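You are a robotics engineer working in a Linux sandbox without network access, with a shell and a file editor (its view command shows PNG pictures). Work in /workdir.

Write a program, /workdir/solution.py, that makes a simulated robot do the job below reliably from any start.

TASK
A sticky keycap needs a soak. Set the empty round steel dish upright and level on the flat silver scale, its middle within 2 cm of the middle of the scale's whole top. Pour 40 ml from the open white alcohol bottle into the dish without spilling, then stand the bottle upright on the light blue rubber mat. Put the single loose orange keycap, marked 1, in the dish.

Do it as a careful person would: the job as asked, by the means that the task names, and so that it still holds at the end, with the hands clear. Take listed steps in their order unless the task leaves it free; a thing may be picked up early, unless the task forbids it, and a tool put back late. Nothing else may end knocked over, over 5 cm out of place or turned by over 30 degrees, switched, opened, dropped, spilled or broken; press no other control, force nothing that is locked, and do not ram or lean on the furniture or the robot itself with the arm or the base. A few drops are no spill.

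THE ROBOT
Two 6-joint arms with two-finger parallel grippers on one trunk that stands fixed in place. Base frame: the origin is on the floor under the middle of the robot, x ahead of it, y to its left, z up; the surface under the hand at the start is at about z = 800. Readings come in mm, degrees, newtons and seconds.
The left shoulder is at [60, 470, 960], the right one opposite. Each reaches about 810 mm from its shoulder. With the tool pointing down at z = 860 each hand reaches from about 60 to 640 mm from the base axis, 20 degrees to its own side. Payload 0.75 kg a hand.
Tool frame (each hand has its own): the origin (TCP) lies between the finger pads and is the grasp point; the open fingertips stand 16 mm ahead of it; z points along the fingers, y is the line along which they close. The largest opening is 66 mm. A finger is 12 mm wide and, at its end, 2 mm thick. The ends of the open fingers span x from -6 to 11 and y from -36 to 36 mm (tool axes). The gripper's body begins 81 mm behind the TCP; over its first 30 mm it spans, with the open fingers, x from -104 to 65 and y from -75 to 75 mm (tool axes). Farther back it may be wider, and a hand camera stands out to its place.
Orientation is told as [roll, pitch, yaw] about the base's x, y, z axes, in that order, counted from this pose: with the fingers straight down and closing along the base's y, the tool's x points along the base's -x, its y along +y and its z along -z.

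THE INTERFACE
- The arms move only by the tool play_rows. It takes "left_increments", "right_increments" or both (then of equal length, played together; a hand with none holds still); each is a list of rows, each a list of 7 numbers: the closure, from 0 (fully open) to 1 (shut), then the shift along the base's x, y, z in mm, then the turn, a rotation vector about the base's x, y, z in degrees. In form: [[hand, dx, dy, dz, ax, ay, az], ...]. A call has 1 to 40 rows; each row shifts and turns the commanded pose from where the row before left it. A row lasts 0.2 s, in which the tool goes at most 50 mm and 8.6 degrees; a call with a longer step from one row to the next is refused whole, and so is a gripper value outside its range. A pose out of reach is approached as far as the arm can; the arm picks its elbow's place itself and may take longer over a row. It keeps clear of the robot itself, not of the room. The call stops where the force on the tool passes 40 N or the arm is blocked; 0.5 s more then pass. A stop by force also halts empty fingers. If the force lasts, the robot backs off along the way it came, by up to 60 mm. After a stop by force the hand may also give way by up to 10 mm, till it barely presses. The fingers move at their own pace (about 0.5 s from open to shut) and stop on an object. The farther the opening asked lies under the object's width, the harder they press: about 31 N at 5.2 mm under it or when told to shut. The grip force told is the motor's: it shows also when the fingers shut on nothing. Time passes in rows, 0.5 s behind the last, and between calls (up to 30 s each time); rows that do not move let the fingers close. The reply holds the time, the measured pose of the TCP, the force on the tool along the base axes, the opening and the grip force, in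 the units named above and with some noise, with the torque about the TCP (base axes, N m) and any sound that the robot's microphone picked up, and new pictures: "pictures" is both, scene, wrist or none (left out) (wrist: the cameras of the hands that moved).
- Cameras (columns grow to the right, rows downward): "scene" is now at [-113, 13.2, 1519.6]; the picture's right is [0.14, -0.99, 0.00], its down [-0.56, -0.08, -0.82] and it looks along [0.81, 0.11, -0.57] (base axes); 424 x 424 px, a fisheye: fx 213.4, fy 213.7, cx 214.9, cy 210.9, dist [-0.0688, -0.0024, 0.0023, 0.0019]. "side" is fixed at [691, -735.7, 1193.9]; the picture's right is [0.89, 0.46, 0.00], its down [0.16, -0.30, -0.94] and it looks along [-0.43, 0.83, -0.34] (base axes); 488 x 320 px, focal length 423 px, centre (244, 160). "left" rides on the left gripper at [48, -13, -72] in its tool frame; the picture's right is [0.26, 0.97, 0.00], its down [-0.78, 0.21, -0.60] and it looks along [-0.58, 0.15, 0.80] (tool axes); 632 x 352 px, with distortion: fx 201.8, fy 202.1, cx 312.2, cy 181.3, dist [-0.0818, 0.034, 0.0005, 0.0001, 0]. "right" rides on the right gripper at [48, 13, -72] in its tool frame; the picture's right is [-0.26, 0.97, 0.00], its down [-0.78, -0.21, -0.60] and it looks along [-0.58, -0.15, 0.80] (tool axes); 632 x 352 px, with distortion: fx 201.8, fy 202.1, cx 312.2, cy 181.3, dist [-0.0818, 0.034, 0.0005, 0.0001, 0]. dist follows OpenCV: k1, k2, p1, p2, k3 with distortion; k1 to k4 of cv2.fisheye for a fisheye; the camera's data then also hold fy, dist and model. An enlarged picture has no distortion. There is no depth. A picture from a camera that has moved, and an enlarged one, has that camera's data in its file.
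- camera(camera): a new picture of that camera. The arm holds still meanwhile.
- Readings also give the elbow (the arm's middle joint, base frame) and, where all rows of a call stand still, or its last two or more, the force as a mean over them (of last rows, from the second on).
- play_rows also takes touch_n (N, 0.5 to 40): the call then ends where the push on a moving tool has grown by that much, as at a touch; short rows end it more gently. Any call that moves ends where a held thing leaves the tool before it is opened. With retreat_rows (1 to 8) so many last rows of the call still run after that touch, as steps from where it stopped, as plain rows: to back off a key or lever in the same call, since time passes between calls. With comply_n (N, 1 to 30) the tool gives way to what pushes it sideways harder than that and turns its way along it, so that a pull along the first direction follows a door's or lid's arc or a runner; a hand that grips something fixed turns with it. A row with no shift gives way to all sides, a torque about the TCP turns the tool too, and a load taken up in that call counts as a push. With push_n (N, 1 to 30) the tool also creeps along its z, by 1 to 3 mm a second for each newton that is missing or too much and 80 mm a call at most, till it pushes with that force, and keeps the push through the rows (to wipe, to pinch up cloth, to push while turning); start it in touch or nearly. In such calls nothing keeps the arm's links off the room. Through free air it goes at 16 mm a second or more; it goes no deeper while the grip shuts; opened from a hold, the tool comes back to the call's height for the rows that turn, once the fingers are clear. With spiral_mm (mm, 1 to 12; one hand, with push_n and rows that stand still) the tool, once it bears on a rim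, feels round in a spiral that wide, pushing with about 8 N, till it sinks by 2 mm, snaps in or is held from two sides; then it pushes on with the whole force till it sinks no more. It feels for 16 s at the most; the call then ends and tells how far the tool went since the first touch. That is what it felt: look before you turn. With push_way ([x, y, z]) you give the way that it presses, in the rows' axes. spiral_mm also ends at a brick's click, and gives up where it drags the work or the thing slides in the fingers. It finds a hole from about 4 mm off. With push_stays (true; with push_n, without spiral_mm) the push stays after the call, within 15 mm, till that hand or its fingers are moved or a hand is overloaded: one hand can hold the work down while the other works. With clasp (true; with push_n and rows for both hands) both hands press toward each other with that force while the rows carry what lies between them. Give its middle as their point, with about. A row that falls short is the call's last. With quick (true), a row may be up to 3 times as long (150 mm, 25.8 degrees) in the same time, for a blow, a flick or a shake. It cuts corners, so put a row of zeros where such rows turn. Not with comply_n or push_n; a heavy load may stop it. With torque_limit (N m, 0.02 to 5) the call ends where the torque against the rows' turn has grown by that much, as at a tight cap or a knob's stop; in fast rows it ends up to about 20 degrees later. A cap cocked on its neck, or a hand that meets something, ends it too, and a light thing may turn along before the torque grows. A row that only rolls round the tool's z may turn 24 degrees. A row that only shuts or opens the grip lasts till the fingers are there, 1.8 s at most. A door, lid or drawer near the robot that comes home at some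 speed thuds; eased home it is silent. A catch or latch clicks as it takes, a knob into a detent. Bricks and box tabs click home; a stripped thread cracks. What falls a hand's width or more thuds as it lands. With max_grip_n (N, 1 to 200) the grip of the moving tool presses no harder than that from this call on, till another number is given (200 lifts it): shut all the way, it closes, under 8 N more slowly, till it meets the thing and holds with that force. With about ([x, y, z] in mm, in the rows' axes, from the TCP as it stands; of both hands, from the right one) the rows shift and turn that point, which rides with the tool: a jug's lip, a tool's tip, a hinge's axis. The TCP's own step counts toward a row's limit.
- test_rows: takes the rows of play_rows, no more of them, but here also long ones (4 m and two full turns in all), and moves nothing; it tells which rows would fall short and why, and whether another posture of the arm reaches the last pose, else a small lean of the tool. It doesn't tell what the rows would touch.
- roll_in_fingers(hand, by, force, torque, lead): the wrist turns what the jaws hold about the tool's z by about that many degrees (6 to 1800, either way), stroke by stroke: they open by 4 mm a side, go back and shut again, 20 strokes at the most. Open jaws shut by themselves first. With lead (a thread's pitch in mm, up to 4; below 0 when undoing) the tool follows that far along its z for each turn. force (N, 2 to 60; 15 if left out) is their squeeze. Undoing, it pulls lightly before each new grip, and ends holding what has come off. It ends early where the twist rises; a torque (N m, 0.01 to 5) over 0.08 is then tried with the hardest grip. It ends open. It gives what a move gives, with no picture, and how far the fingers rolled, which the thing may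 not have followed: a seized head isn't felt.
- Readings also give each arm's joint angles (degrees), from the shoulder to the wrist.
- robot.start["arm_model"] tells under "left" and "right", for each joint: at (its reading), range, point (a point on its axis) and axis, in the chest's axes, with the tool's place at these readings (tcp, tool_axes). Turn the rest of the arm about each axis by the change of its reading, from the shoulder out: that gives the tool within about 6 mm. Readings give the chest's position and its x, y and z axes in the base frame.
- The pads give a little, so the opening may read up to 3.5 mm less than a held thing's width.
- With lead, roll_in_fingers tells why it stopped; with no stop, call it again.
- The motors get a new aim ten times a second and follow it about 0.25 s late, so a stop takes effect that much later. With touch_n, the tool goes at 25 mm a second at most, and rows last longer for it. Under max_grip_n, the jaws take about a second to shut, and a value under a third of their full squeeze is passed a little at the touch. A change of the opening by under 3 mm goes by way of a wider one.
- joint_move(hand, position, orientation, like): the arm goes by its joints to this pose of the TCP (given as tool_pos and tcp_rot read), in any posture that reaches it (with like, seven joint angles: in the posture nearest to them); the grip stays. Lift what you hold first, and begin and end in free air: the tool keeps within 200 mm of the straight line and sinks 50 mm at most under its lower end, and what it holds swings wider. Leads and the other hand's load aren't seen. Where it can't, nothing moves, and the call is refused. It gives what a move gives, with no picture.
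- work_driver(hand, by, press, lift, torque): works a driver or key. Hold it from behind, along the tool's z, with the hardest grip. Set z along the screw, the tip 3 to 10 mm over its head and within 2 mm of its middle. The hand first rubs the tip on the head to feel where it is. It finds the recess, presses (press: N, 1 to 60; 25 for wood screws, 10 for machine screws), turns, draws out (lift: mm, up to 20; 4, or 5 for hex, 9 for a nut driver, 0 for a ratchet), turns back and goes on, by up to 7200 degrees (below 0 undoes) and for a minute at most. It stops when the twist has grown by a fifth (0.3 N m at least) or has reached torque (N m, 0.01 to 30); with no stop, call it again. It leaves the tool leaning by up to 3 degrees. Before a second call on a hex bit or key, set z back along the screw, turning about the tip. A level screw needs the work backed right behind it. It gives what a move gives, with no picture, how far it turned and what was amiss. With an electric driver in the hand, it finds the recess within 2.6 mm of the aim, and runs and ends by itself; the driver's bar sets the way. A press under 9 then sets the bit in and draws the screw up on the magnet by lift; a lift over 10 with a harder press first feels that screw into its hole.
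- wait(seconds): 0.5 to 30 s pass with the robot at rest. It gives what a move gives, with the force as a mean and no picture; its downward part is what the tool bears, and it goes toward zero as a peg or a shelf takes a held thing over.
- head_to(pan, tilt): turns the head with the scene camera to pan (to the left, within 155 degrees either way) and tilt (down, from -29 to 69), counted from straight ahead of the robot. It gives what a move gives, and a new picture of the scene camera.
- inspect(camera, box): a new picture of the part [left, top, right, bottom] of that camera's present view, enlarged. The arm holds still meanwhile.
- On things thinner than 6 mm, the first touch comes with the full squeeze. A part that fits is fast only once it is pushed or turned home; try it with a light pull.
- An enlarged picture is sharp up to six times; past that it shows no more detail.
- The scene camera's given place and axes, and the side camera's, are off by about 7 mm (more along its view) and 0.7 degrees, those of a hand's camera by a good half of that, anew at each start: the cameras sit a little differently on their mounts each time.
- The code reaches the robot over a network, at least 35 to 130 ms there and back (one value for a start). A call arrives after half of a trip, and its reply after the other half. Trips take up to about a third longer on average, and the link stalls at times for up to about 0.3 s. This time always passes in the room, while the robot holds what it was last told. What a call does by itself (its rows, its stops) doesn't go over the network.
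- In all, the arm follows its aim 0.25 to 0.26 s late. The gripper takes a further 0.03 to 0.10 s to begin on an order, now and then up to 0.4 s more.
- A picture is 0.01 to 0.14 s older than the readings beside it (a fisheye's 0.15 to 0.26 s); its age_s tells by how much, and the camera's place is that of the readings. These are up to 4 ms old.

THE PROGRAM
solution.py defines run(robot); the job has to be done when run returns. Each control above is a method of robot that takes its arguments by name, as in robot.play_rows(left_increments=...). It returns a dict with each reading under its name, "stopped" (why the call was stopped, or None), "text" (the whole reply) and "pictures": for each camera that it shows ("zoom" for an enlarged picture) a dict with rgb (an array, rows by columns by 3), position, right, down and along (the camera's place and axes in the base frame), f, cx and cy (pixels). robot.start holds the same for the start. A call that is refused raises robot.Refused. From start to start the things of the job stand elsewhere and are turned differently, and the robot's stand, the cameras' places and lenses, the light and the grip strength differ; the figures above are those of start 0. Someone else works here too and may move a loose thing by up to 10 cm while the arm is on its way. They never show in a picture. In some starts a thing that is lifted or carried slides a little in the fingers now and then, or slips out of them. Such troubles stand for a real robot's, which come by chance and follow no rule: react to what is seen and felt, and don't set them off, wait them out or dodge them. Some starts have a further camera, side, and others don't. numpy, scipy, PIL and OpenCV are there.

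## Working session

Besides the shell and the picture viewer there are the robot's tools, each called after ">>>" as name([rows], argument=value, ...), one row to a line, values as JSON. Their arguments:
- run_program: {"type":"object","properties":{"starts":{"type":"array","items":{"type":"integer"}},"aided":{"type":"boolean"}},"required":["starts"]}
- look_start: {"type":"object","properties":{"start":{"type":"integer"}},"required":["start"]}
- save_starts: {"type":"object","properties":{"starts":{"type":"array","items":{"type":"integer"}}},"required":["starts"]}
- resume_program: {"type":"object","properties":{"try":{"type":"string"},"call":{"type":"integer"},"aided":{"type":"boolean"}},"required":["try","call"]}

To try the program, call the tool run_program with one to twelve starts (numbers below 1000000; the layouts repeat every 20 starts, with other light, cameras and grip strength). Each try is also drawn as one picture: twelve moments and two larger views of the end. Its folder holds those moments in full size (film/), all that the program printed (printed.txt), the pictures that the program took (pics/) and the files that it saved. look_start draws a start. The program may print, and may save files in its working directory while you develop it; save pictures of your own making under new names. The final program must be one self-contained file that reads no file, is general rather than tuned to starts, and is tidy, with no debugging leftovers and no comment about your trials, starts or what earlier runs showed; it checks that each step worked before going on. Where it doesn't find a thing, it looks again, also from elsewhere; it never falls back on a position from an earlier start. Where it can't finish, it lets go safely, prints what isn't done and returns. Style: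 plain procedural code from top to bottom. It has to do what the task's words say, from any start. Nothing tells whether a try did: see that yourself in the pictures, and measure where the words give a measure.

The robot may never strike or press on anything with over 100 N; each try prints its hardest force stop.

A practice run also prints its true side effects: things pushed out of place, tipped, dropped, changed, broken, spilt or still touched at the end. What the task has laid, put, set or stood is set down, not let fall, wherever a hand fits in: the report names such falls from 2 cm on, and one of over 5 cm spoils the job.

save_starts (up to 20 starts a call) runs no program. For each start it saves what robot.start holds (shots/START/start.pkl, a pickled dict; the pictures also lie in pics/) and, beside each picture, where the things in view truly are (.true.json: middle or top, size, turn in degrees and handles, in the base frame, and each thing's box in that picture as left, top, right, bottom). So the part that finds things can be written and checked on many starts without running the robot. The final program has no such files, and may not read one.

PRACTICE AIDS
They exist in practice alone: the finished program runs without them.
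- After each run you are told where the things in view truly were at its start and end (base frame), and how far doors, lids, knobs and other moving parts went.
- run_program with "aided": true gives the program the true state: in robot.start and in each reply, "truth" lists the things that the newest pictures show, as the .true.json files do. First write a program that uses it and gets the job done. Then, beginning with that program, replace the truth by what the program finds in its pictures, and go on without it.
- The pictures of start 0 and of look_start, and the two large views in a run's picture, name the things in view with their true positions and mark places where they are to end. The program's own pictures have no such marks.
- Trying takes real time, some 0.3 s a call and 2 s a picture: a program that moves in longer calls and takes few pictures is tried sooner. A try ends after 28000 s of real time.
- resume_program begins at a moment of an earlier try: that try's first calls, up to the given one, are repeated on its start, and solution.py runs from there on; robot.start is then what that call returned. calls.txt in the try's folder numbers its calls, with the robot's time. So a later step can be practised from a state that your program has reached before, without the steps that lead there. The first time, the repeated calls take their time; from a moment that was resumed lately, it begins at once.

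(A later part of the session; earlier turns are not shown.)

```bash
cd /workdir; python3 - <<'E'
import pickle,json,glob
for i in range(20):
    s=pickle.load(open(f'shots/{i}/start.pkl','rb'))
    T={}
    for f in glob.glob(f'shots/{i}/pics/*.true.json'):
        for t in json.load(open(f))['things']: T[t['name']]=t
    print('---',i,list(s['pictures']),s['left_tool_pos'],s['right_tool_pos'],s['head pan, tilt'],s['chest position'], s['pictures']['scene']['position'])
    for n,t in sorted(T.items()):
        if n in('leg','dish'):continue
        print('   ',n,t.get('centre',t.get('top')),t.get('size'),t.get('yaw'),t.get('foot_top_z'))
E
```

```text
--- 0 ['scene', 'right', 'left', 'side'] [328.0, 259.6, 1094.9] [341.8, -92.7, 1035.1] [8.0, 34.7] [-0.1, -0.3, 960.2] [-113.    13.2 1519.6]
    alcohol bottle [384.0, -64.0, 864.0] [50.0, 50.0, 128.0] 58.0 [800.0, 928.0]
    board brush [515.0, -50.0, 807.0] [140.0, 13.0, 8.0] -84.0 [803.0, 811.0]
    green row board [590.0, 70.0, 805.0] [80.0, 50.0, 4.0] -87.0 [803.0, 807.0]
    number keycap [330.0, -200.0, 804.0] [18.0, 18.0, 9.0] -90.0 [800.0, 809.0]
    pair of tweezers [600.0, -212.0, 804.0] [120.0, 5.0, 8.0] -6.0 [800.0, 808.0]
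    parts scale [350.0, 70.0, 809.0] [170.0, 220.0, 18.0] -90.0 [800.0, 818.0]
    parts scale pan [368.0, 70.0, 818.0] [146.0, 140.0] -90.0 None
    parts scale tare button [264.0, 15.0, 819.0] None None None
    rinsing dish [269.0, 287.0, 815.0] [72.0, 70.0, 31.0] -34.0 [800.0, 831.0]
    silicone mat [590.0, 0.0, 801.0] [300.0, 200.0, 3.0] -89.0 [800.0, 803.0]
--- 1 ['scene', 'right', 'left', 'side'] [275.8, 222.6, 1155.6] [348.3, -64.6, 1034.1] [2.2, 39.1] [0.0, 0.1, 960.0] [-115.1    3.4 1512.5]
    alcohol bottle [260.0, -81.0, 864.0] [50.0, 50.0, 128.0] -117.0 [800.0, 928.0]
    board brush [667.0, 63.0, 807.0] [140.0, 13.0, 8.0] 93.0 [803.0, 811.0]
    green row board [585.0, -52.0, 805.0] [80.0, 50.0, 4.0] 90.0 [803.0, 807.0]
    led board [720.0, -140.0, 802.0] [60.0, 30.0, 3.0] -95.0 [800.0, 803.0]
    number keycap [330.0, -150.0, 804.0] [18.0, 18.0, 9.0] -90.0 [800.0, 809.0]
    pair of tweezers [600.0, -163.0, 804.0] [120.0, 5.0, 8.0] -6.0 [800.0, 808.0]
    parts scale [350.0, 120.0, 809.0] [170.0, 220.0, 18.0] -90.0 [800.0, 818.0]
    parts scale pan [368.0, 120.0, 818.0] [146.0, 140.0] -90.0 None
    parts scale tare button [264.0, 65.0, 819.0] None None None
    rinsing dish [251.0, 324.0, 815.0] [72.0, 70.0, 31.0] 137.0 [800.0, 831.0]
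    silicone mat [589.0, 18.0, 801.0] [300.0, 200.0, 3.0] 88.0 [800.0, 803.0]
--- 2 ['scene', 'right', 'left', 'side'] [303.4, 183.3, 1127.5] [348.0, -65.7, 1034.4] [-7.3, 46.8] [-0.1, -0.1, 960.1] [-122.3  -10.9 1500.6]
    alcohol bottle [268.0, -244.0, 864.0] [50.0, 50.0, 128.0] 173.0 [800.0, 928.0]
    board brush [515.0, -50.0, 807.0] [140.0, 13.0, 8.0] -84.0 [803.0, 811.0]
    green row board [590.0, 70.0, 805.0] [80.0, 50.0, 4.0] -87.0 [803.0, 807.0]
    number keycap [330.0, -200.0, 804.0] [18.0, 18.0, 9.0] -90.0 [800.0, 809.0]
    pair of tweezers [600.0, -213.0, 804.0] [120.0, 5.0, 8.0] -6.0 [800.0, 808.0]
    parts scale [350.0, 70.0, 809.0] [170.0, 220.0, 18.0] -90.0 [800.0, 818.0]
    parts scale pan [368.0, 70.0, 818.0] [146.0, 140.0] -90.0 None
    parts scale tare button [264.0, 15.0, 819.0] None None None
    rinsing dish [253.0, 344.0, 815.0] [72.0, 70.0, 31.0] 18.0 [800.0, 831.0]
    silicone mat [590.0, 0.0, 801.0] [300.0, 200.0, 3.0] -89.0 [800.0, 803.0]
    solder wire dispenser [728.0, 30.0, 807.0] [120.0, 15.0, 15.0] 82.0 [800.0, 815.0]
--- 3 ['scene', 'right', 'left', 'side'] [342.0, 241.2, 1037.0] [346.5, -72.2, 1034.6] [7.5, 61.5] [0.0, 0.0, 960.1] [-138.7    9.  1480.7]
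    alcohol bottle [401.0, -97.0, 864.0] [50.0, 50.0, 128.0] 175.0 [800.0, 928.0]
    board brush [515.0, 0.0, 807.0] [140.0, 13.0, 8.0] -84.0 [803.0, 811.0]
    green row board [590.0, 120.0, 805.0] [80.0, 50.0, 4.0] -87.0 [803.0, 807.0]
    iron lead [677.0, 332.0, 807.0] None None None
    led board [720.0, -140.0, 802.0] [60.0, 30.0, 3.0] -95.0 [800.0, 803.0]
    lid [630.0, 490.0, 808.0] [28.0, 28.0, 16.0] -90.0 [800.0, 816.0]
    number keycap [330.0, -150.0, 804.0] [18.0, 18.0, 9.0] -90.0 [800.0, 809.0]
    pair of tweezers [600.0, -162.0, 804.0] [120.0, 5.0, 8.0] -6.0 [800.0, 808.0]
    parts scale [350.0, 120.0, 809.0] [170.0, 220.0, 18.0] -90.0 [800.0, 818.0]
    parts scale pan [368.0, 120.0, 818.0] [146.0, 140.0] -90.0 None
    parts scale tare button [264.0, 65.0, 819.0] None None None
    rinsing dish [324.0, 324.0, 815.0] [72.0, 70.0, 31.0] 40.0 [800.0, 831.0]
    silicone mat [590.0, 50.0, 801.0] [300.0, 200.0, 3.0] -89.0 [800.0, 803.0]
    wrapped left keyboard case [594.0, -364.0, 827.0] [122.0, 122.0, 47.0] -90.0 [801.0, 854.0]
--- 4 ['scene', 'right', 'left', 'side'] [308.1, 174.7, 1059.6] [344.2, -83.5, 1034.3] [5.4, 47.3] [0.1, -0.0, 960.1] [-122.4    8.  1499.8]
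    alcohol bottle [265.0, -223.0, 864.0] [50.0, 50.0, 128.0] 150.0 [800.0, 928.0]
    board brush [515.0, -50.0, 807.0] [140.0, 13.0, 8.0] -84.0 [803.0, 811.0]
    green row board [590.0, 70.0, 805.0] [80.0, 50.0, 4.0] -87.0 [803.0, 807.0]
    number keycap [330.0, -200.0, 804.0] [18.0, 18.0, 9.0] -90.0 [800.0, 809.0]
    pair of tweezers [600.0, -212.0, 804.0] [120.0, 5.0, 8.0] -6.0 [800.0, 808.0]
    parts scale [350.0, 70.0, 809.0] [170.0, 220.0, 18.0] -90.0 [800.0, 818.0]
    parts scale pan [368.0, 70.0, 818.0] [146.0, 140.0] -90.0 None
    parts scale tare button [264.0, 15.0, 819.0] None None None
    rinsing dish [441.0, 299.0, 815.0] [72.0, 70.0, 31.0] -179.0 [800.0, 831.0]
    silicone mat [590.0, 0.0, 801.0] [300.0, 200.0, 3.0] -89.0 [800.0, 803.0]
--- 5 ['scene', 'right', 'left', 'side'] [295.3, 196.1, 1119.9] [283.0, -64.1, 1064.9] [-8.5, 68.8] [-0.2, 0.1, 960.0] [-148.8   -8.7 1472.5]
    alcohol bottle [266.0, -208.0, 864.0] [50.0, 50.0, 128.0] -15.0 [800.0, 928.0]
    board brush [515.0, -50.0, 807.0] [140.0, 13.0, 8.0] -84.0 [803.0, 811.0]
    green row board [590.0, 70.0, 805.0] [80.0, 50.0, 4.0] -87.0 [803.0, 807.0]
    number keycap [330.0, -200.0, 804.0] [18.0, 18.0, 9.0] -90.0 [800.0, 809.0]
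    pair of tweezers [600.0, -213.0, 804.0] [120.0, 5.0, 8.0] -6.0 [800.0, 808.0]
    parts scale [350.0, 70.0, 809.0] [170.0, 220.0, 18.0] -90.0 [800.0, 818.0]
    parts scale pan [368.0, 70.0, 818.0] [146.0, 140.0] -90.0 None
    parts scale tare button [264.0, 15.0, 819.0] None None None
    rinsing dish [290.0, 281.0, 815.0] [72.0, 70.0, 31.0] -146.0 [800.0, 831.0]
    silicone mat [590.0, 0.0, 801.0] [300.0, 200.0, 3.0] -89.0 [800.0, 803.0]
--- 6 ['scene', 'right', 'left', 'side'] [313.1, 166.1, 1114.9] [336.8, -108.2, 1035.5] [2.9, 66.6] [0.1, 0.1, 960.0] [-145.1    3.2 1474.9]
    alcohol bottle [385.0, -172.0, 864.0] [50.0, 50.0, 128.0] 26.0 [800.0, 928.0]
    board brush [515.0, -50.0, 807.0] [140.0, 13.0, 8.0] -84.0 [803.0, 811.0]
    green row board [590.0, 70.0, 805.0] [80.0, 50.0, 4.0] -87.0 [803.0, 807.0]
    number keycap [330.0, -200.0, 804.0] [18.0, 18.0, 9.0] -90.0 [800.0, 809.0]
    pair of tweezers [600.0, -213.0, 804.0] [120.0, 5.0, 8.0] -6.0 [800.0, 808.0]
    parts scale [350.0, 70.0, 809.0] [170.0, 220.0, 18.0] -90.0 [800.0, 818.0]
    parts scale pan [368.0, 70.0, 818.0] [146.0, 140.0] -90.0 None
    parts scale tare button [264.0, 15.0, 819.0] None None None
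    rinsing dish [307.0, 303.0, 815.0] [72.0, 70.0, 31.0] 34.0 [800.0, 831.0]
    silicone mat [590.0, 0.0, 801.0] [300.0, 200.0, 3.0] -89.0 [800.0, 803.0]
--- 7 ['scene', 'right', 'left', 'side'] [264.1, 120.3, 1090.8] [274.4, -94.1, 1078.2] [-14.0, 63.5] [0.0, -0.1, 960.0] [-142.7  -16.1 1478.3]
    alcohol bottle [264.0, -168.0, 864.0] [50.0, 50.0, 128.0] -115.0 [800.0, 928.0]
    board brush [515.0, -100.0, 807.0] [140.0, 13.0, 8.0] -84.0 [803.0, 811.0]
    green row board [590.0, 20.0, 805.0] [80.0, 50.0, 4.0] -87.0 [803.0, 807.0]
    number keycap [330.0, -250.0, 804.0] [18.0, 18.0, 9.0] -90.0 [800.0, 809.0]
    pair of tweezers [600.0, -262.0, 804.0] [120.0, 5.0, 8.0] -6.0 [800.0, 808.0]
    parts scale [350.0, 20.0, 809.0] [170.0, 220.0, 18.0] -90.0 [800.0, 818.0]
    parts scale pan [368.0, 20.0, 818.0] [146.0, 140.0] -90.0 None
    parts scale tare button [264.0, -35.0, 819.0] None None None
    rinsing dish [340.0, 260.0, 815.0] [72.0, 70.0, 31.0] -166.0 [800.0, 831.0]
    silicone mat [590.0, -50.0, 801.0] [300.0, 200.0, 3.0] -89.0 [800.0, 803.0]
--- 8 ['scene', 'right', 'left', 'side'] [325.5, 263.8, 1092.0] [289.8, -13.6, 1034.3] [23.1, 34.0] [0.1, -0.1, 960.0] [-119.3   37.5 1520.7]
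    alcohol bottle [442.0, -128.0, 864.0] [50.0, 50.0, 128.0] -7.0 [800.0, 928.0]
    board brush [515.0, 0.0, 807.0] [140.0, 13.0, 8.0] -84.0 [803.0, 811.0]
    green row board [590.0, 120.0, 805.0] [80.0, 50.0, 4.0] -87.0 [803.0, 807.0]
    number keycap [330.0, -150.0, 804.0] [18.0, 18.0, 9.0] -90.0 [800.0, 809.0]
    pair of tweezers [600.0, -162.0, 804.0] [120.0, 5.0, 8.0] -6.0 [800.0, 808.0]
    parts scale [350.0, 120.0, 809.0] [170.0, 220.0, 18.0] -90.0 [800.0, 818.0]
    parts scale pan [368.0, 120.0, 818.0] [146.0, 140.0] -90.0 None
    parts scale tare button [264.0, 65.0, 819.0] None None None
    rinsing dish [435.0, 409.0, 815.0] [72.0, 70.0, 31.0] 39.0 [800.0, 831.0]
    silicone mat [590.0, 50.0, 801.0] [300.0, 200.0, 3.0] -89.0 [800.0, 803.0]
--- 9 ['scene', 'right', 'left', 'side'] [272.6, 99.3, 1063.7] [277.0, -85.6, 1074.0] [28.3, 60.2] [0.0, 0.0, 960.1] [-145.    33.4 1482.1]
    alcohol bottle [248.0, -237.0, 864.0] [50.0, 50.0, 128.0] 178.0 [800.0, 928.0]
    board brush [515.0, -100.0, 807.0] [140.0, 13.0, 8.0] -84.0 [803.0, 811.0]
    green row board [590.0, 20.0, 805.0] [80.0, 50.0, 4.0] -87.0 [803.0, 807.0]
    number keycap [330.0, -250.0, 804.0] [18.0, 18.0, 9.0] -90.0 [800.0, 809.0]
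    parts scale [350.0, 20.0, 809.0] [170.0, 220.0, 18.0] -90.0 [800.0, 818.0]
    parts scale pan [368.0, 20.0, 818.0] [146.0, 140.0] -90.0 None
    parts scale tare button [264.0, -35.0, 819.0] None None None
    rinsing dish [359.0, 293.0, 815.0] [72.0, 70.0, 31.0] -25.0 [800.0, 831.0]
    silicone mat [590.0, -50.0, 801.0] [300.0, 200.0, 3.0] -89.0 [800.0, 803.0]
--- 10 ['scene', 'right', 'left', 'side'] [369.2, 320.8, 1057.9] [289.0, -25.3, 1068.6] [24.8, 42.7] [0.1, -0.0, 960.0] [-126.1   37.4 1506.7]
    alcohol bottle [240.0, -73.0, 864.0] [50.0, 50.0, 128.0] 52.0 [800.0, 928.0]
    board brush [515.0, -50.0, 807.0] [140.0, 13.0, 8.0] -84.0 [803.0, 811.0]
    flux jar [720.0, 440.0, 824.0] [48.0, 48.0, 48.0] -90.0 [800.0, 848.0]
    green row board [590.0, 70.0, 805.0] [80.0, 50.0, 4.0] -87.0 [803.0, 807.0]
    iron lead [677.0, 282.0, 807.0] None None None
    lid [720.0, 440.0, 845.0] [40.0, 40.0, 12.0] -90.0 [839.0, 851.0]
    number keycap [330.0, -200.0, 804.0] [18.0, 18.0, 9.0] -90.0 [800.0, 809.0]
    pair of tweezers [600.0, -213.0, 804.0] [120.0, 5.0, 8.0] -6.0 [800.0, 808.0]
    parts scale [350.0, 70.0, 809.0] [170.0, 220.0, 18.0] -90.0 [800.0, 818.0]
    parts scale pan [368.0, 70.0, 818.0] [146.0, 140.0] -90.0 None
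    parts scale tare button [264.0, 15.0, 819.0] None None None
    rinsing dish [282.0, 368.0, 815.0] [72.0, 70.0, 31.0] -96.0 [800.0, 831.0]
    silicone mat [590.0, 0.0, 801.0] [300.0, 200.0, 3.0] -89.0 [800.0, 803.0]
--- 11 ['scene', 'right', 'left', 'side'] [321.9, 147.8, 1035.5] [325.1, -139.9, 1036.2] [24.5, 55.9] [0.0, -0.1, 960.0] [-138.    31.4 1487.8]
    alcohol bottle [327.0, -253.0, 864.0] [50.0, 50.0, 128.0] 97.0 [800.0, 928.0]
    board brush [515.0, -50.0, 807.0] [140.0, 13.0, 8.0] -84.0 [803.0, 811.0]
    green row board [590.0, 70.0, 805.0] [80.0, 50.0, 4.0] -87.0 [803.0, 807.0]
    iron lead [677.0, 282.0, 807.0] None None None
    number keycap [330.0, -200.0, 804.0] [18.0, 18.0, 9.0] -90.0 [800.0, 809.0]
    pair of tweezers [600.0, -212.0, 804.0] [120.0, 5.0, 8.0] -6.0 [800.0, 808.0]
    parts scale [350.0, 70.0, 809.0] [170.0, 220.0, 18.0] -90.0 [800.0, 818.0]
    parts scale pan [368.0, 70.0, 818.0] [146.0, 140.0] -90.0 None
    parts scale tare button [264.0, 15.0, 819.0] None None None
    rinsing dish [256.0, 267.0, 815.0] [72.0, 70.0, 31.0] 69.0 [800.0, 831.0]
    silicone mat [590.0, 0.0, 801.0] [300.0, 200.0, 3.0] -89.0 [800.0, 803.0]
--- 12 ['scene', 'right', 'left', 'side'] [365.3, 204.2, 1036.1] [286.0, -48.7, 1063.1] [24.7, 47.8] [-0.1, 0.0, 960.0] [-130.2   35.3 1499.1]
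    alcohol bottle [314.0, -115.0, 864.0] [50.0, 50.0, 128.0] 154.0 [800.0, 928.0]
    board brush [515.0, -50.0, 807.0] [140.0, 13.0, 8.0] -84.0 [803.0, 811.0]
    green row board [590.0, 70.0, 805.0] [80.0, 50.0, 4.0] -87.0 [803.0, 807.0]
    iron lead [677.0, 282.0, 807.0] None None None
    lid [630.0, 440.0, 808.0] [28.0, 28.0, 16.0] -90.0 [800.0, 816.0]
    number keycap [330.0, -200.0, 804.0] [18.0, 18.0, 9.0] -90.0 [800.0, 809.0]
    pair of tweezers [600.0, -212.0, 804.0] [120.0, 5.0, 8.0] -6.0 [800.0, 808.0]
    parts scale [350.0, 70.0, 809.0] [170.0, 220.0, 18.0] -90.0 [800.0, 818.0]
    parts scale pan [368.0, 70.0, 818.0] [146.0, 140.0] -90.0 None
    parts scale tare button [264.0, 15.0, 819.0] None None None
    rinsing dish [446.0, 312.0, 815.0] [72.0, 70.0, 31.0] 168.0 [800.0, 831.0]
    silicone mat [590.0, 0.0, 801.0] [300.0, 200.0, 3.0] -89.0 [800.0, 803.0]
--- 13 ['scene', 'right', 'left', 'side'] [343.9, 239.1, 1076.8] [347.5, -68.6, 1034.4] [18.3, 61.9] [-0.1, -0.1, 959.9] [-142.2   21.5 1480.2]
    alcohol bottle [421.0, -86.0, 864.0] [50.0, 50.0, 128.0] 31.0 [800.0, 928.0]
    board brush [515.0, -50.0, 807.0] [140.0, 13.0, 8.0] -84.0 [803.0, 811.0]
    green row board [590.0, 70.0, 805.0] [80.0, 50.0, 4.0] -87.0 [803.0, 807.0]
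    iron lead [677.0, 282.0, 807.0] None None None
    lid [630.0, 440.0, 808.0] [28.0, 28.0, 16.0] -90.0 [800.0, 816.0]
    number keycap [330.0, -200.0, 804.0] [18.0, 18.0, 9.0] -90.0 [800.0, 809.0]
    pair of tweezers [600.0, -213.0, 804.0] [120.0, 5.0, 8.0] -6.0 [800.0, 808.0]
    parts scale [350.0, 70.0, 809.0] [170.0, 220.0, 18.0] -90.0 [800.0, 818.0]
    parts scale pan [368.0, 70.0, 818.0] [146.0, 140.0] -90.0 None
    parts scale tare button [264.0, 15.0, 819.0] None None None
    rinsing dish [379.0, 323.0, 815.0] [72.0, 70.0, 31.0] -83.0 [800.0, 831.0]
    silicone mat [590.0, 0.0, 801.0] [300.0, 200.0, 3.0] -89.0 [800.0, 803.0]
    solder wire dispenser [728.0, 30.0, 807.0] [120.0, 15.0, 15.0] 82.0 [800.0, 815.0]
--- 14 ['scene', 'right', 'left', 'side'] [337.5, 109.0, 1034.8] [327.8, -134.1, 1061.1] [-9.3, 56.8] [0.2, 0.0, 960.0] [-133.3  -12.  1486.6]
    alcohol bottle [468.0, -263.0, 864.0] [50.0, 50.0, 128.0] -20.0 [800.0, 928.0]
    board brush [565.0, -100.0, 807.0] [140.0, 13.0, 8.0] -84.0 [803.0, 811.0]
    green row board [640.0, 20.0, 805.0] [80.0, 50.0, 4.0] -87.0 [803.0, 807.0]
    number keycap [380.0, -250.0, 804.0] [18.0, 18.0, 9.0] -90.0 [800.0, 809.0]
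    pair of tweezers [650.0, -263.0, 804.0] [120.0, 5.0, 8.0] -6.0 [800.0, 808.0]
    parts scale [400.0, 20.0, 809.0] [170.0, 220.0, 18.0] -90.0 [800.0, 818.0]
    parts scale pan [418.0, 20.0, 818.0] [146.0, 140.0] -90.0 None
    parts scale tare button [314.0, -35.0, 819.0] None None None
    rinsing dish [482.0, 263.0, 815.0] [72.0, 70.0, 31.0] 93.0 [800.0, 831.0]
    silicone mat [640.0, -50.0, 801.0] [300.0, 200.0, 3.0] -89.0 [800.0, 803.0]
--- 15 ['scene', 'right', 'left', 'side'] [263.1, 122.7, 1088.9] [328.9, -130.3, 1035.7] [-17.6, 67.7] [0.1, 0.0, 960.1] [-149.4  -18.3 1473.7]
    alcohol bottle [434.0, -220.0, 864.0] [50.0, 50.0, 128.0] 38.0 [800.0, 928.0]
    board brush [515.0, -50.0, 807.0] [140.0, 13.0, 8.0] -84.0 [803.0, 811.0]
    green row board [590.0, 70.0, 805.0] [80.0, 50.0, 4.0] -87.0 [803.0, 807.0]
    number keycap [330.0, -200.0, 804.0] [18.0, 18.0, 9.0] -90.0 [800.0, 809.0]
    pair of tweezers [600.0, -212.0, 804.0] [120.0, 5.0, 8.0] -6.0 [800.0, 808.0]
    parts scale [350.0, 70.0, 809.0] [170.0, 220.0, 18.0] -90.0 [800.0, 818.0]
    parts scale pan [368.0, 70.0, 818.0] [146.0, 140.0] -90.0 None
    parts scale tare button [264.0, 15.0, 819.0] None None None
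    rinsing dish [391.0, 317.0, 815.0] [72.0, 70.0, 31.0] 27.0 [800.0, 831.0]
    silicone mat [590.0, 0.0, 801.0] [300.0, 200.0, 3.0] -89.0 [800.0, 803.0]
--- 16 ['scene', 'right', 'left', 'side'] [273.6, 95.6, 1100.0] [335.3, -112.9, 1035.4] [-25.0, 68.8] [0.1, 0.1, 960.0] [-153.6  -24.8 1472.6]
    alcohol bottle [403.0, -254.0, 864.0] [50.0, 50.0, 128.0] 3.0 [800.0, 928.0]
    board brush [515.0, -50.0, 807.0] [140.0, 13.0, 8.0] -84.0 [803.0, 811.0]
    green row board [590.0, 70.0, 805.0] [80.0, 50.0, 4.0] -87.0 [803.0, 807.0]
    number keycap [330.0, -200.0, 804.0] [18.0, 18.0, 9.0] -90.0 [800.0, 809.0]
    pair of tweezers [600.0, -212.0, 804.0] [120.0, 5.0, 8.0] -6.0 [800.0, 808.0]
    parts scale [350.0, 70.0, 809.0] [170.0, 220.0, 18.0] -90.0 [800.0, 818.0]
    parts scale pan [368.0, 70.0, 818.0] [146.0, 140.0] -90.0 None
    parts scale tare button [264.0, 15.0, 819.0] None None None
    rinsing dish [373.0, 231.0, 815.0] [72.0, 70.0, 31.0] 97.0 [800.0, 831.0]
    silicone mat [590.0, 0.0, 801.0] [300.0, 200.0, 3.0] -89.0 [800.0, 803.0]
--- 17 ['scene', 'right', 'left', 'side'] [303.3, 183.7, 1122.1] [325.5, -139.3, 1036.1] [8.5, 68.8] [-0.1, -0.0, 959.9] [-148.7    8.7 1472.6]
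    alcohol bottle [349.0, -102.0, 864.0] [50.0, 50.0, 128.0] 113.0 [800.0, 928.0]
    board brush [515.0, -50.0, 807.0] [140.0, 13.0, 8.0] -84.0 [803.0, 811.0]
    green row board [590.0, 70.0, 805.0] [80.0, 50.0, 4.0] -87.0 [803.0, 807.0]
    number keycap [330.0, -200.0, 804.0] [18.0, 18.0, 9.0] -90.0 [800.0, 809.0]
    pair of tweezers [600.0, -212.0, 804.0] [120.0, 5.0, 8.0] -6.0 [800.0, 808.0]
    parts scale [350.0, 70.0, 809.0] [170.0, 220.0, 18.0] -90.0 [800.0, 818.0]
    parts scale pan [368.0, 70.0, 818.0] [146.0, 140.0] -90.0 None
    parts scale tare button [264.0, 15.0, 819.0] None None None
    rinsing dish [260.0, 218.0, 815.0] [72.0, 70.0, 31.0] -15.0 [800.0, 831.0]
    silicone mat [590.0, 0.0, 801.0] [300.0, 200.0, 3.0] -89.0 [800.0, 803.0]
--- 18 ['scene', 'right', 'left', 'side'] [271.7, 226.9, 1158.8] [289.2, -6.0, 1034.5] [-9.0, 43.4] [-0.0, -0.1, 960.1] [-119.6  -13.8 1505.7]
    alcohol bottle [252.0, -72.0, 864.0] [50.0, 50.0, 128.0] 152.0 [800.0, 928.0]
    board brush [515.0, 0.0, 807.0] [140.0, 13.0, 8.0] -84.0 [803.0, 811.0]
    green row board [590.0, 120.0, 805.0] [80.0, 50.0, 4.0] -87.0 [803.0, 807.0]
    number keycap [330.0, -150.0, 804.0] [18.0, 18.0, 9.0] -90.0 [800.0, 809.0]
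    pair of tweezers [600.0, -163.0, 804.0] [120.0, 5.0, 8.0] -6.0 [800.0, 808.0]
    parts scale [350.0, 120.0, 809.0] [170.0, 220.0, 18.0] -90.0 [800.0, 818.0]
    parts scale pan [368.0, 120.0, 818.0] [146.0, 140.0] -90.0 None
    parts scale tare button [264.0, 65.0, 819.0] None None None
    rinsing dish [267.0, 386.0, 815.0] [72.0, 70.0, 31.0] 138.0 [800.0, 831.0]
    silicone mat [590.0, 50.0, 801.0] [300.0, 200.0, 3.0] -89.0 [800.0, 803.0]
--- 19 ['scene', 'right', 'left', 'side'] [379.6, 329.0, 1102.1] [347.2, -68.2, 1034.2] [7.3, 62.5] [0.0, -0.1, 960.1] [-140.     8.6 1479.5]
    alcohol bottle [291.0, -15.0, 864.0] [50.0, 50.0, 128.0] -23.0 [800.0, 928.0]
    board brush [565.0, 0.0, 807.0] [140.0, 13.0, 8.0] -84.0 [803.0, 811.0]
    green row board [640.0, 120.0, 805.0] [80.0, 50.0, 4.0] -87.0 [803.0, 807.0]
    lid [680.0, 490.0, 808.0] [28.0, 28.0, 16.0] -90.0 [800.0, 816.0]
    number keycap [380.0, -150.0, 804.0] [18.0, 18.0, 9.0] -90.0 [800.0, 809.0]
    pair of tweezers [650.0, -163.0, 804.0] [120.0, 5.0, 8.0] -6.0 [800.0, 808.0]
    parts scale [400.0, 120.0, 809.0] [170.0, 220.0, 18.0] -90.0 [800.0, 818.0]
    parts scale pan [418.0, 120.0, 818.0] [146.0, 140.0] -90.0 None
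    parts scale tare button [314.0, 65.0, 819.0] None None None
    rinsing dish [472.0, 392.0, 815.0] [72.0, 70.0, 31.0] -164.0 [800.0, 831.0]
    silicone mat [640.0, 50.0, 801.0] [300.0, 200.0, 3.0] -89.0 [800.0, 803.0]
```

```bash
cd /workdir; mkdir -p dev; python3 - <<'E'
import pickle,cv2,numpy as np
for k in range(2):
    ims=[]
    for i in range(k*10,k*10+10):
        s=pickle.load(open(f'shots/{i}/start.pkl','rb'))
        im=s['pictures']['scene']['rgb'][170:350,100:340]
        im=cv2.resize(im,None,fx=2,fy=2,interpolation=cv2.INTER_CUBIC).copy()
        cv2.putText(im,str(i),(5,25),0,0.8,(255,255,0),2)
        ims.append(im)
    ims+= [np.zeros_like(ims[0])]*2
    m=np.vstack([np.hstack(ims[j*3:j*3+3]) for j in range(4)])
    cv2.imwrite(f'dev/scene{k}.png',m[...,::-1])
E
```

```text
(no output)
```

View /workdir/dev/scene0.png

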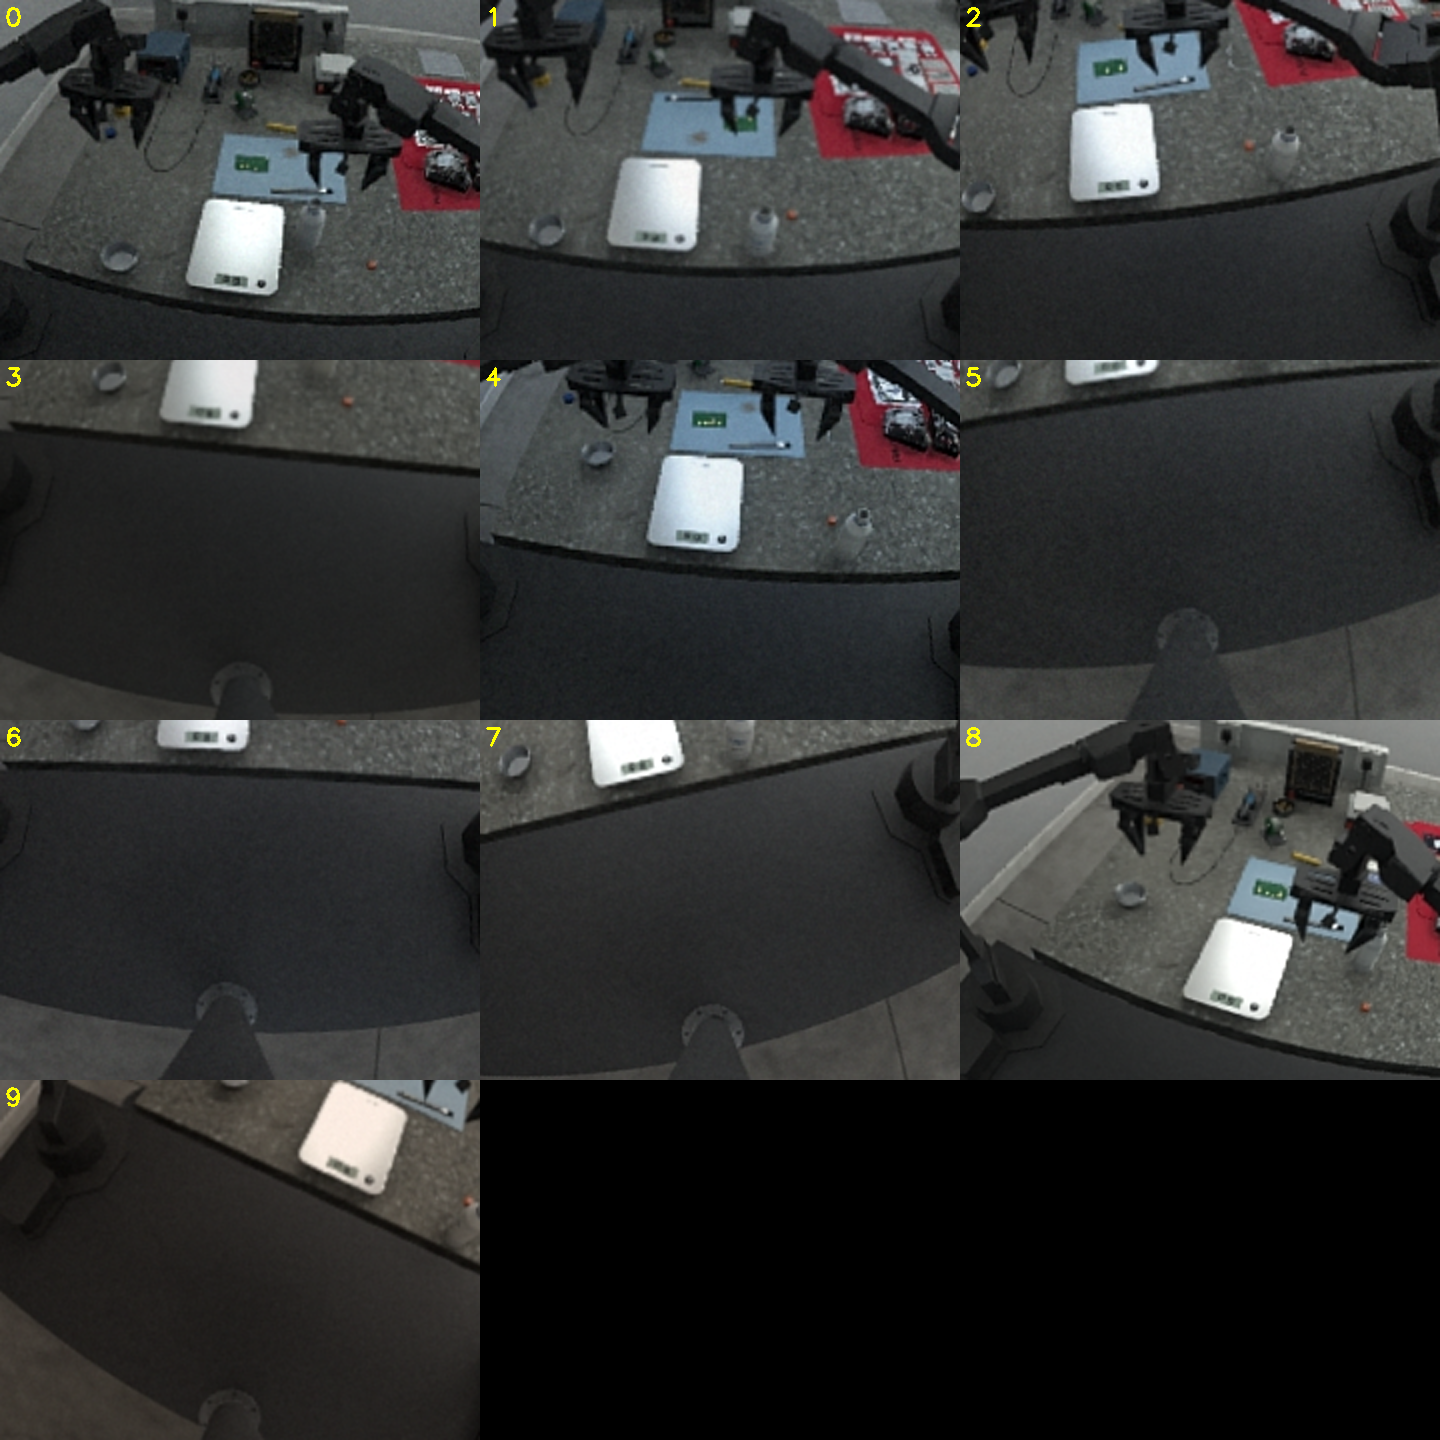

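View /workdir/dev/scene1.png

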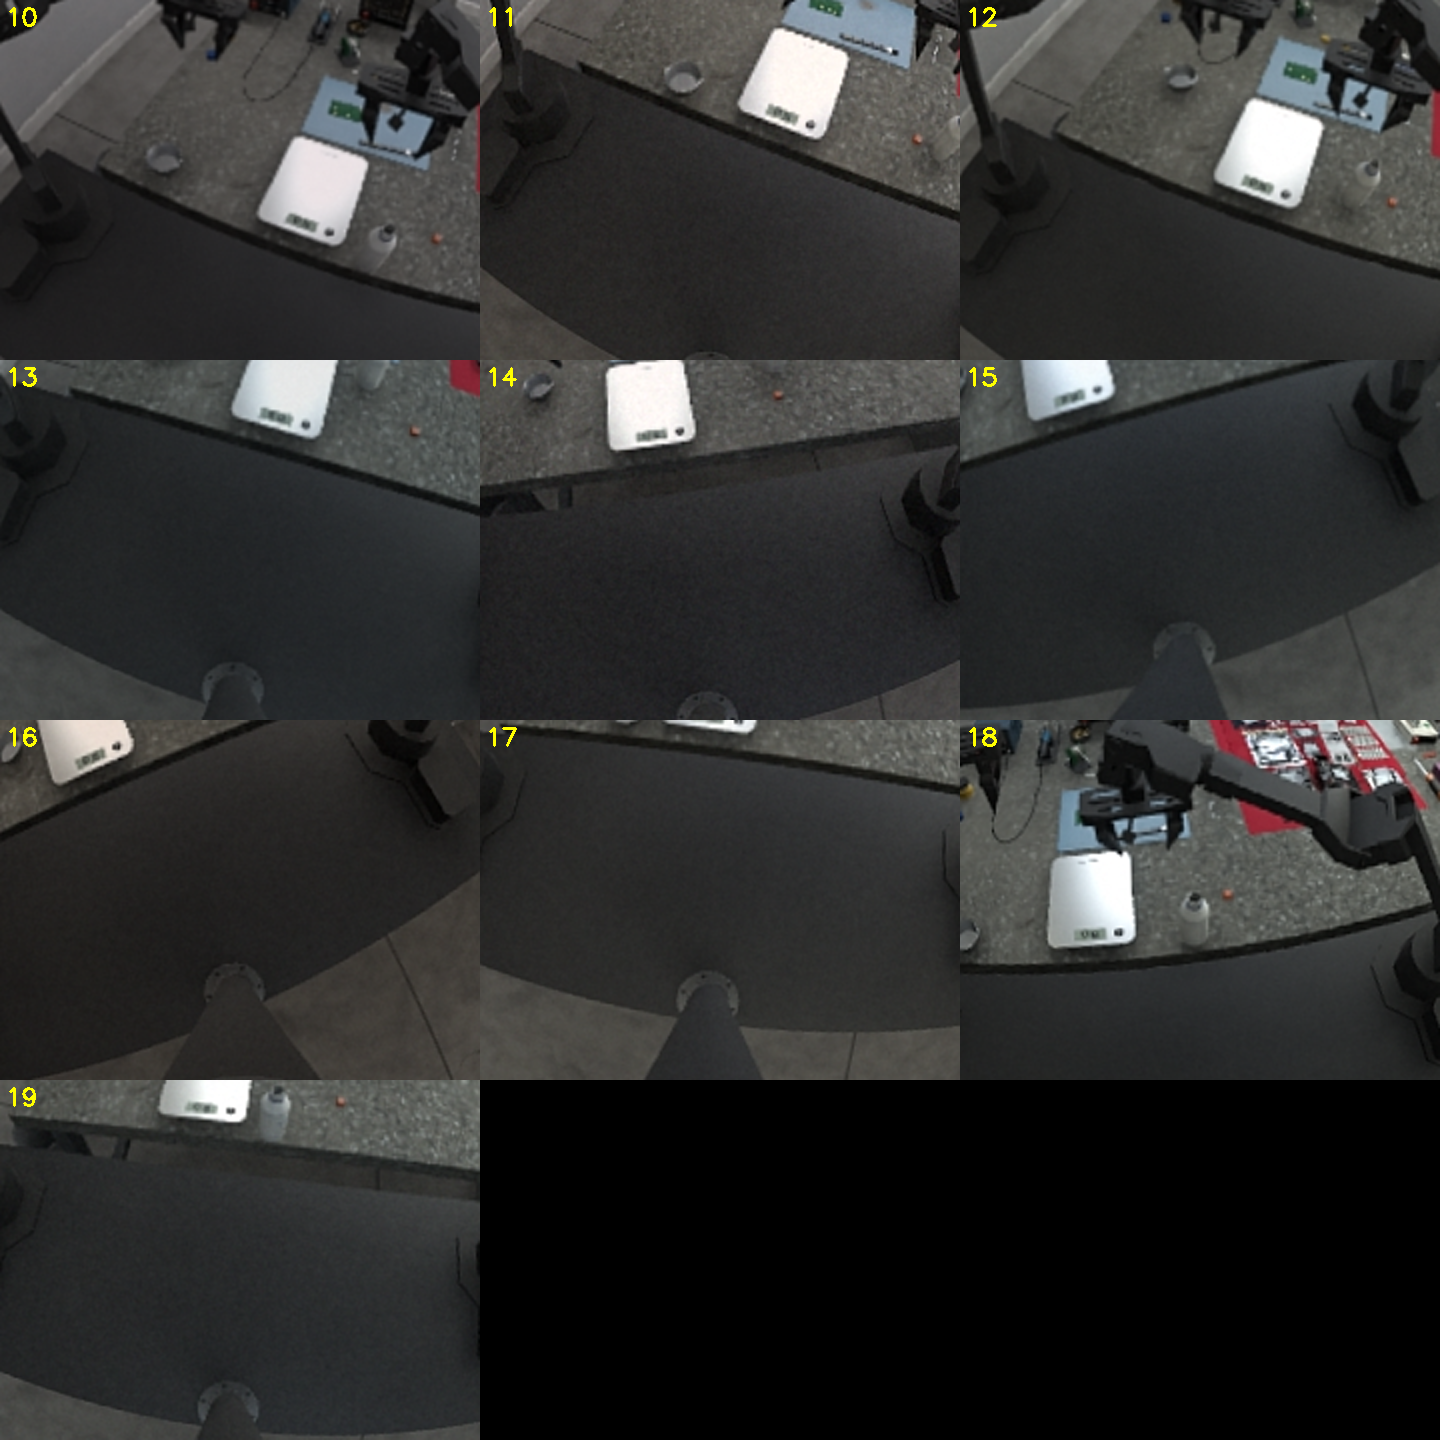

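```bash
cd /workdir; cat > solution.py <<'E'
import numpy as np, cv2, json
def proj(p, P):
    d=np.array(P,float)-p['position']; v=np.array([d@p['right'],d@p['down'],d@p['along']])
    if p.get('model')=='fisheye':
        r=np.hypot(v[0],v[1]); t=np.arctan2(r,v[2]); k=p['dist']
        td=t*(1+k[0]*t**2+k[1]*t**4+k[2]*t**6+k[3]*t**8)
        return p['cx']+p['f']*td*v[0]/r, p['cy']+p['fy']*td*v[1]/r
    return p['cx']+p['f']*v[0]/v[2], p['cy']+p['f']*v[1]/v[2]
def run(robot):
    print([m for m in dir(robot) if not m.startswith('_')])
    T={t['name']:t for t in robot.start['truth']}
    r=robot.play_rows(left_increments=[[0,0,20,10,0,0,0]]*8,right_increments=[[0,0,-30,15,0,0,0]]*8)
    print(r['text'])
    r=robot.head_to(pan=0,tilt=52)
    print(r['text'])
    p=r['pictures']['scene']
    for n,h in [('parts scale',35),('rinsing dish',20),('alcohol bottle',25),('number keycap',20),('silicone mat',50),('parts scale tare button',20)]:
        u,v=proj(p,T[n]['centre'])
        z=robot.inspect(camera='scene',box=[int(u-h),int(v-h),int(u+h),int(v+h)])
        print(n,z['text'],{k:(v if k!='rgb' else v.shape) for k,v in z['pictures']['zoom'].items()})
    z=robot.inspect(camera='scene',box=[120,130,310,260])
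    print(z['text'],{k:(v if k!='rgb' else v.shape) for k,v in z['pictures']['zoom'].items()})
    p=robot.start['pictures']['side']
    for n,h in [('rinsing dish',30),('alcohol bottle',45)]:
        u,v=proj(p,T[n]['centre'])
        z=robot.inspect(camera='side',box=[int(u-h),int(v-h),int(u+h),int(v+h)])
    print(z['truth'])
E
```

```text
(no output)
```

>>> run_program(starts=[0], aided=true)

```text
start 0: the program ran to its end; ended at 4 s after 11 calls; force stops 0; side effects: none; picture: runs/002_start0/film.png
truly, at the start (base frame, mm): rinsing dish middle [269.0, 287.0, 815.0], turned -34.0 degrees; parts scale pan top [368.0, 70.0, 818.0], turned -90.0 degrees; alcohol bottle middle [384.0, -64.0, 864.0], turned 58.0 degrees; silicone mat middle [590.0, 0.0, 801.0], turned -89.0 degrees; number keycap middle [330.0, -200.0, 804.0], turned -90.0 degrees; dish top [269.0, 287.0, 804.0], turned -34.0 degrees; parts scale tare button middle [264.0, 15.0, 819.0], slid to -0.0 (shut 0.0, open 2.0); parts scale middle [350.0, 70.0, 809.0], turned -90.0 degrees; board brush middle [515.0, -50.0, 807.0], turned -84.0 degrees; pair of tweezers middle [600.0, -212.0, 804.0], turned -6.0 degrees; leg middle [592.0, -217.0, 804.0], turned to -0.0 degrees (shut 0.0, open 4.0); green row board middle [590.0, 70.0, 805.0], turned -87.0 degrees
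truly, at the end (base frame, mm): rinsing dish middle [269.0, 287.0, 815.0], turned -34.0 degrees; parts scale pan top [368.0, 70.0, 818.0], turned -90.0 degrees; alcohol bottle middle [384.0, -64.0, 864.0], turned 58.0 degrees; silicone mat middle [590.0, 0.0, 801.0], turned -89.0 degrees; number keycap middle [330.0, -200.0, 804.0], turned -90.0 degrees; dish top [269.0, 287.0, 804.0], turned -34.0 degrees; wrapped left keyboard case middle [594.0, -414.0, 827.0], turned -90.0 degrees; leg middle [592.0, -217.0, 804.0], turned to -0.0 degrees (shut 0.0, open 4.0); pair of tweezers middle [600.0, -212.0, 804.0], turned -6.0 degrees
truly, parts that move: parts scale tare button slides from 0 (shut) to 2 (open) mm: -0 at the start, -0 to -0 on the way, -0 at the end; leg turns from 0 (shut) to 4 (open) degrees: -0 at the start, -0 to -0 on the way, -0 at the end
osition': array([-1.268e+02,  1.000e-01,  1.493e+03]), 'right': array([ 0.0011, -1.    ,  0.    ]), 'down': array([-0.7879, -0.0009, -0.6158]), 'along': array([ 6.158e-01,  7.000e-04, -7.879e-01]), 'f': 1581.7, 'cx': -176.1, 'cy': 85.7, 'age_s': 0.16, 'rgb': (424, 424, 3)}
silicone mat 3.90 times; it has an f, cx and cy of its own {'position': array([-1.268e+02,  1.000e-01,  1.493e+03]), 'right': array([ 0.0011, -1.    ,  0.    ]), 'down': array([-0.7879, -0.0009, -0.6158]), 'along': array([ 6.158e-01,  7.000e-04, -7.879e-01]), 'f': 832.0, 'cx': 211.3, 'cy': 340.9, 'age_s': 0.183, 'rgb': (424, 424, 3)}
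parts scale tare button 7.41 times; it has an f, cx and cy of its own {'position': array([-1.268e+02,  1.000e-01,  1.493e+03]), 'right': array([ 0.0011, -1.    ,  0.    ]), 'down': array([-0.7879, -0.0009, -0.6158]), 'along': array([ 6.158e-01,  7.000e-04, -7.879e-01]), 'f': 1581.7, 'cx': 249.5, 'cy': -8.5, 'age_s': 0.186, 'rgb': (424, 424, 3)}
1.91 times; it has an f, cx and cy of its own {'position': array([-1.268e+02,  1.000e-01,  1.493e+03]), 'right': array([ 0.0011, -1.    ,  0.    ]), 'down': array([-0.7879, -0.0009, -0.6158]), 'along': array([ 6.158e-01,  7.000e-04, -7.879e-01]), 'f': 407.5, 'cx': 211.6, 'cy': 249.7, 'age_s': 0.189, 'rgb': (424, 424, 3)}
[{'name': 'rinsing dish', 'centre': [269.0, 287.0, 815.0], 'size': [72.0, 70.0, 31.0], 'yaw': -34.0, 'tilt': 0, 'foot_top_z': [800.0, 831.0]}, {'name': 'parts scale pan', 'top': [368.0, 70.0, 818.0], 'size': [146.0, 140.0], 'yaw': -90.0}, {'name': 'alcohol bottle', 'centre': [384.0, -64.0, 864.0], 'size': [50.0, 50.0, 128.0], 'yaw': 58.0, 'tilt': 0, 'foot_top_z': [800.0, 928.0]}, {'name': 'silicone mat', 'centre': [590.0, 0.0, 801.0], 'size': [300.0, 200.0, 3.0], 'yaw': -89.0, 'tilt': 0, 'foot_top_z': [800.0, 803.0]}, {'name': 'number keycap', 'centre': [330.0, -200.0, 804.0], 'size': [18.0, 18.0, 9.0], 'yaw': -90.0, 'tilt': 0, 'foot_top_z': [800.0, 809.0]}, {'name': 'dish', 'top': [269.0, 287.0, 804.0], 'size': [40.0, 40.0], 'yaw': -34.0}, {'name': 'wrapped left keyboard case', 'centre': [594.0, -414.0, 827.0], 'size': [122.0, 122.0, 47.0], 'yaw': -90.0, 'tilt': 3, 'foot_top_z': [801.0, 854.0]}, {'name': 'leg', 'centre': [592.0, -217.0, 804.0], 'moves': 'turns', 'axis': [0.0, 0.0, 1.0], 'pivot': [540.0, -209.0, 804.0], 'now': -0.0, 'shut_open': [0.0, 4.0]}, {'name': 'pair of tweezers', 'centre': [600.0, -212.0, 804.0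], 'size': [120.0, 5.0, 8.0], 'yaw': -6.0, 'tilt': 0, 'foot_top_z': [800.0, 808.0]}]
```

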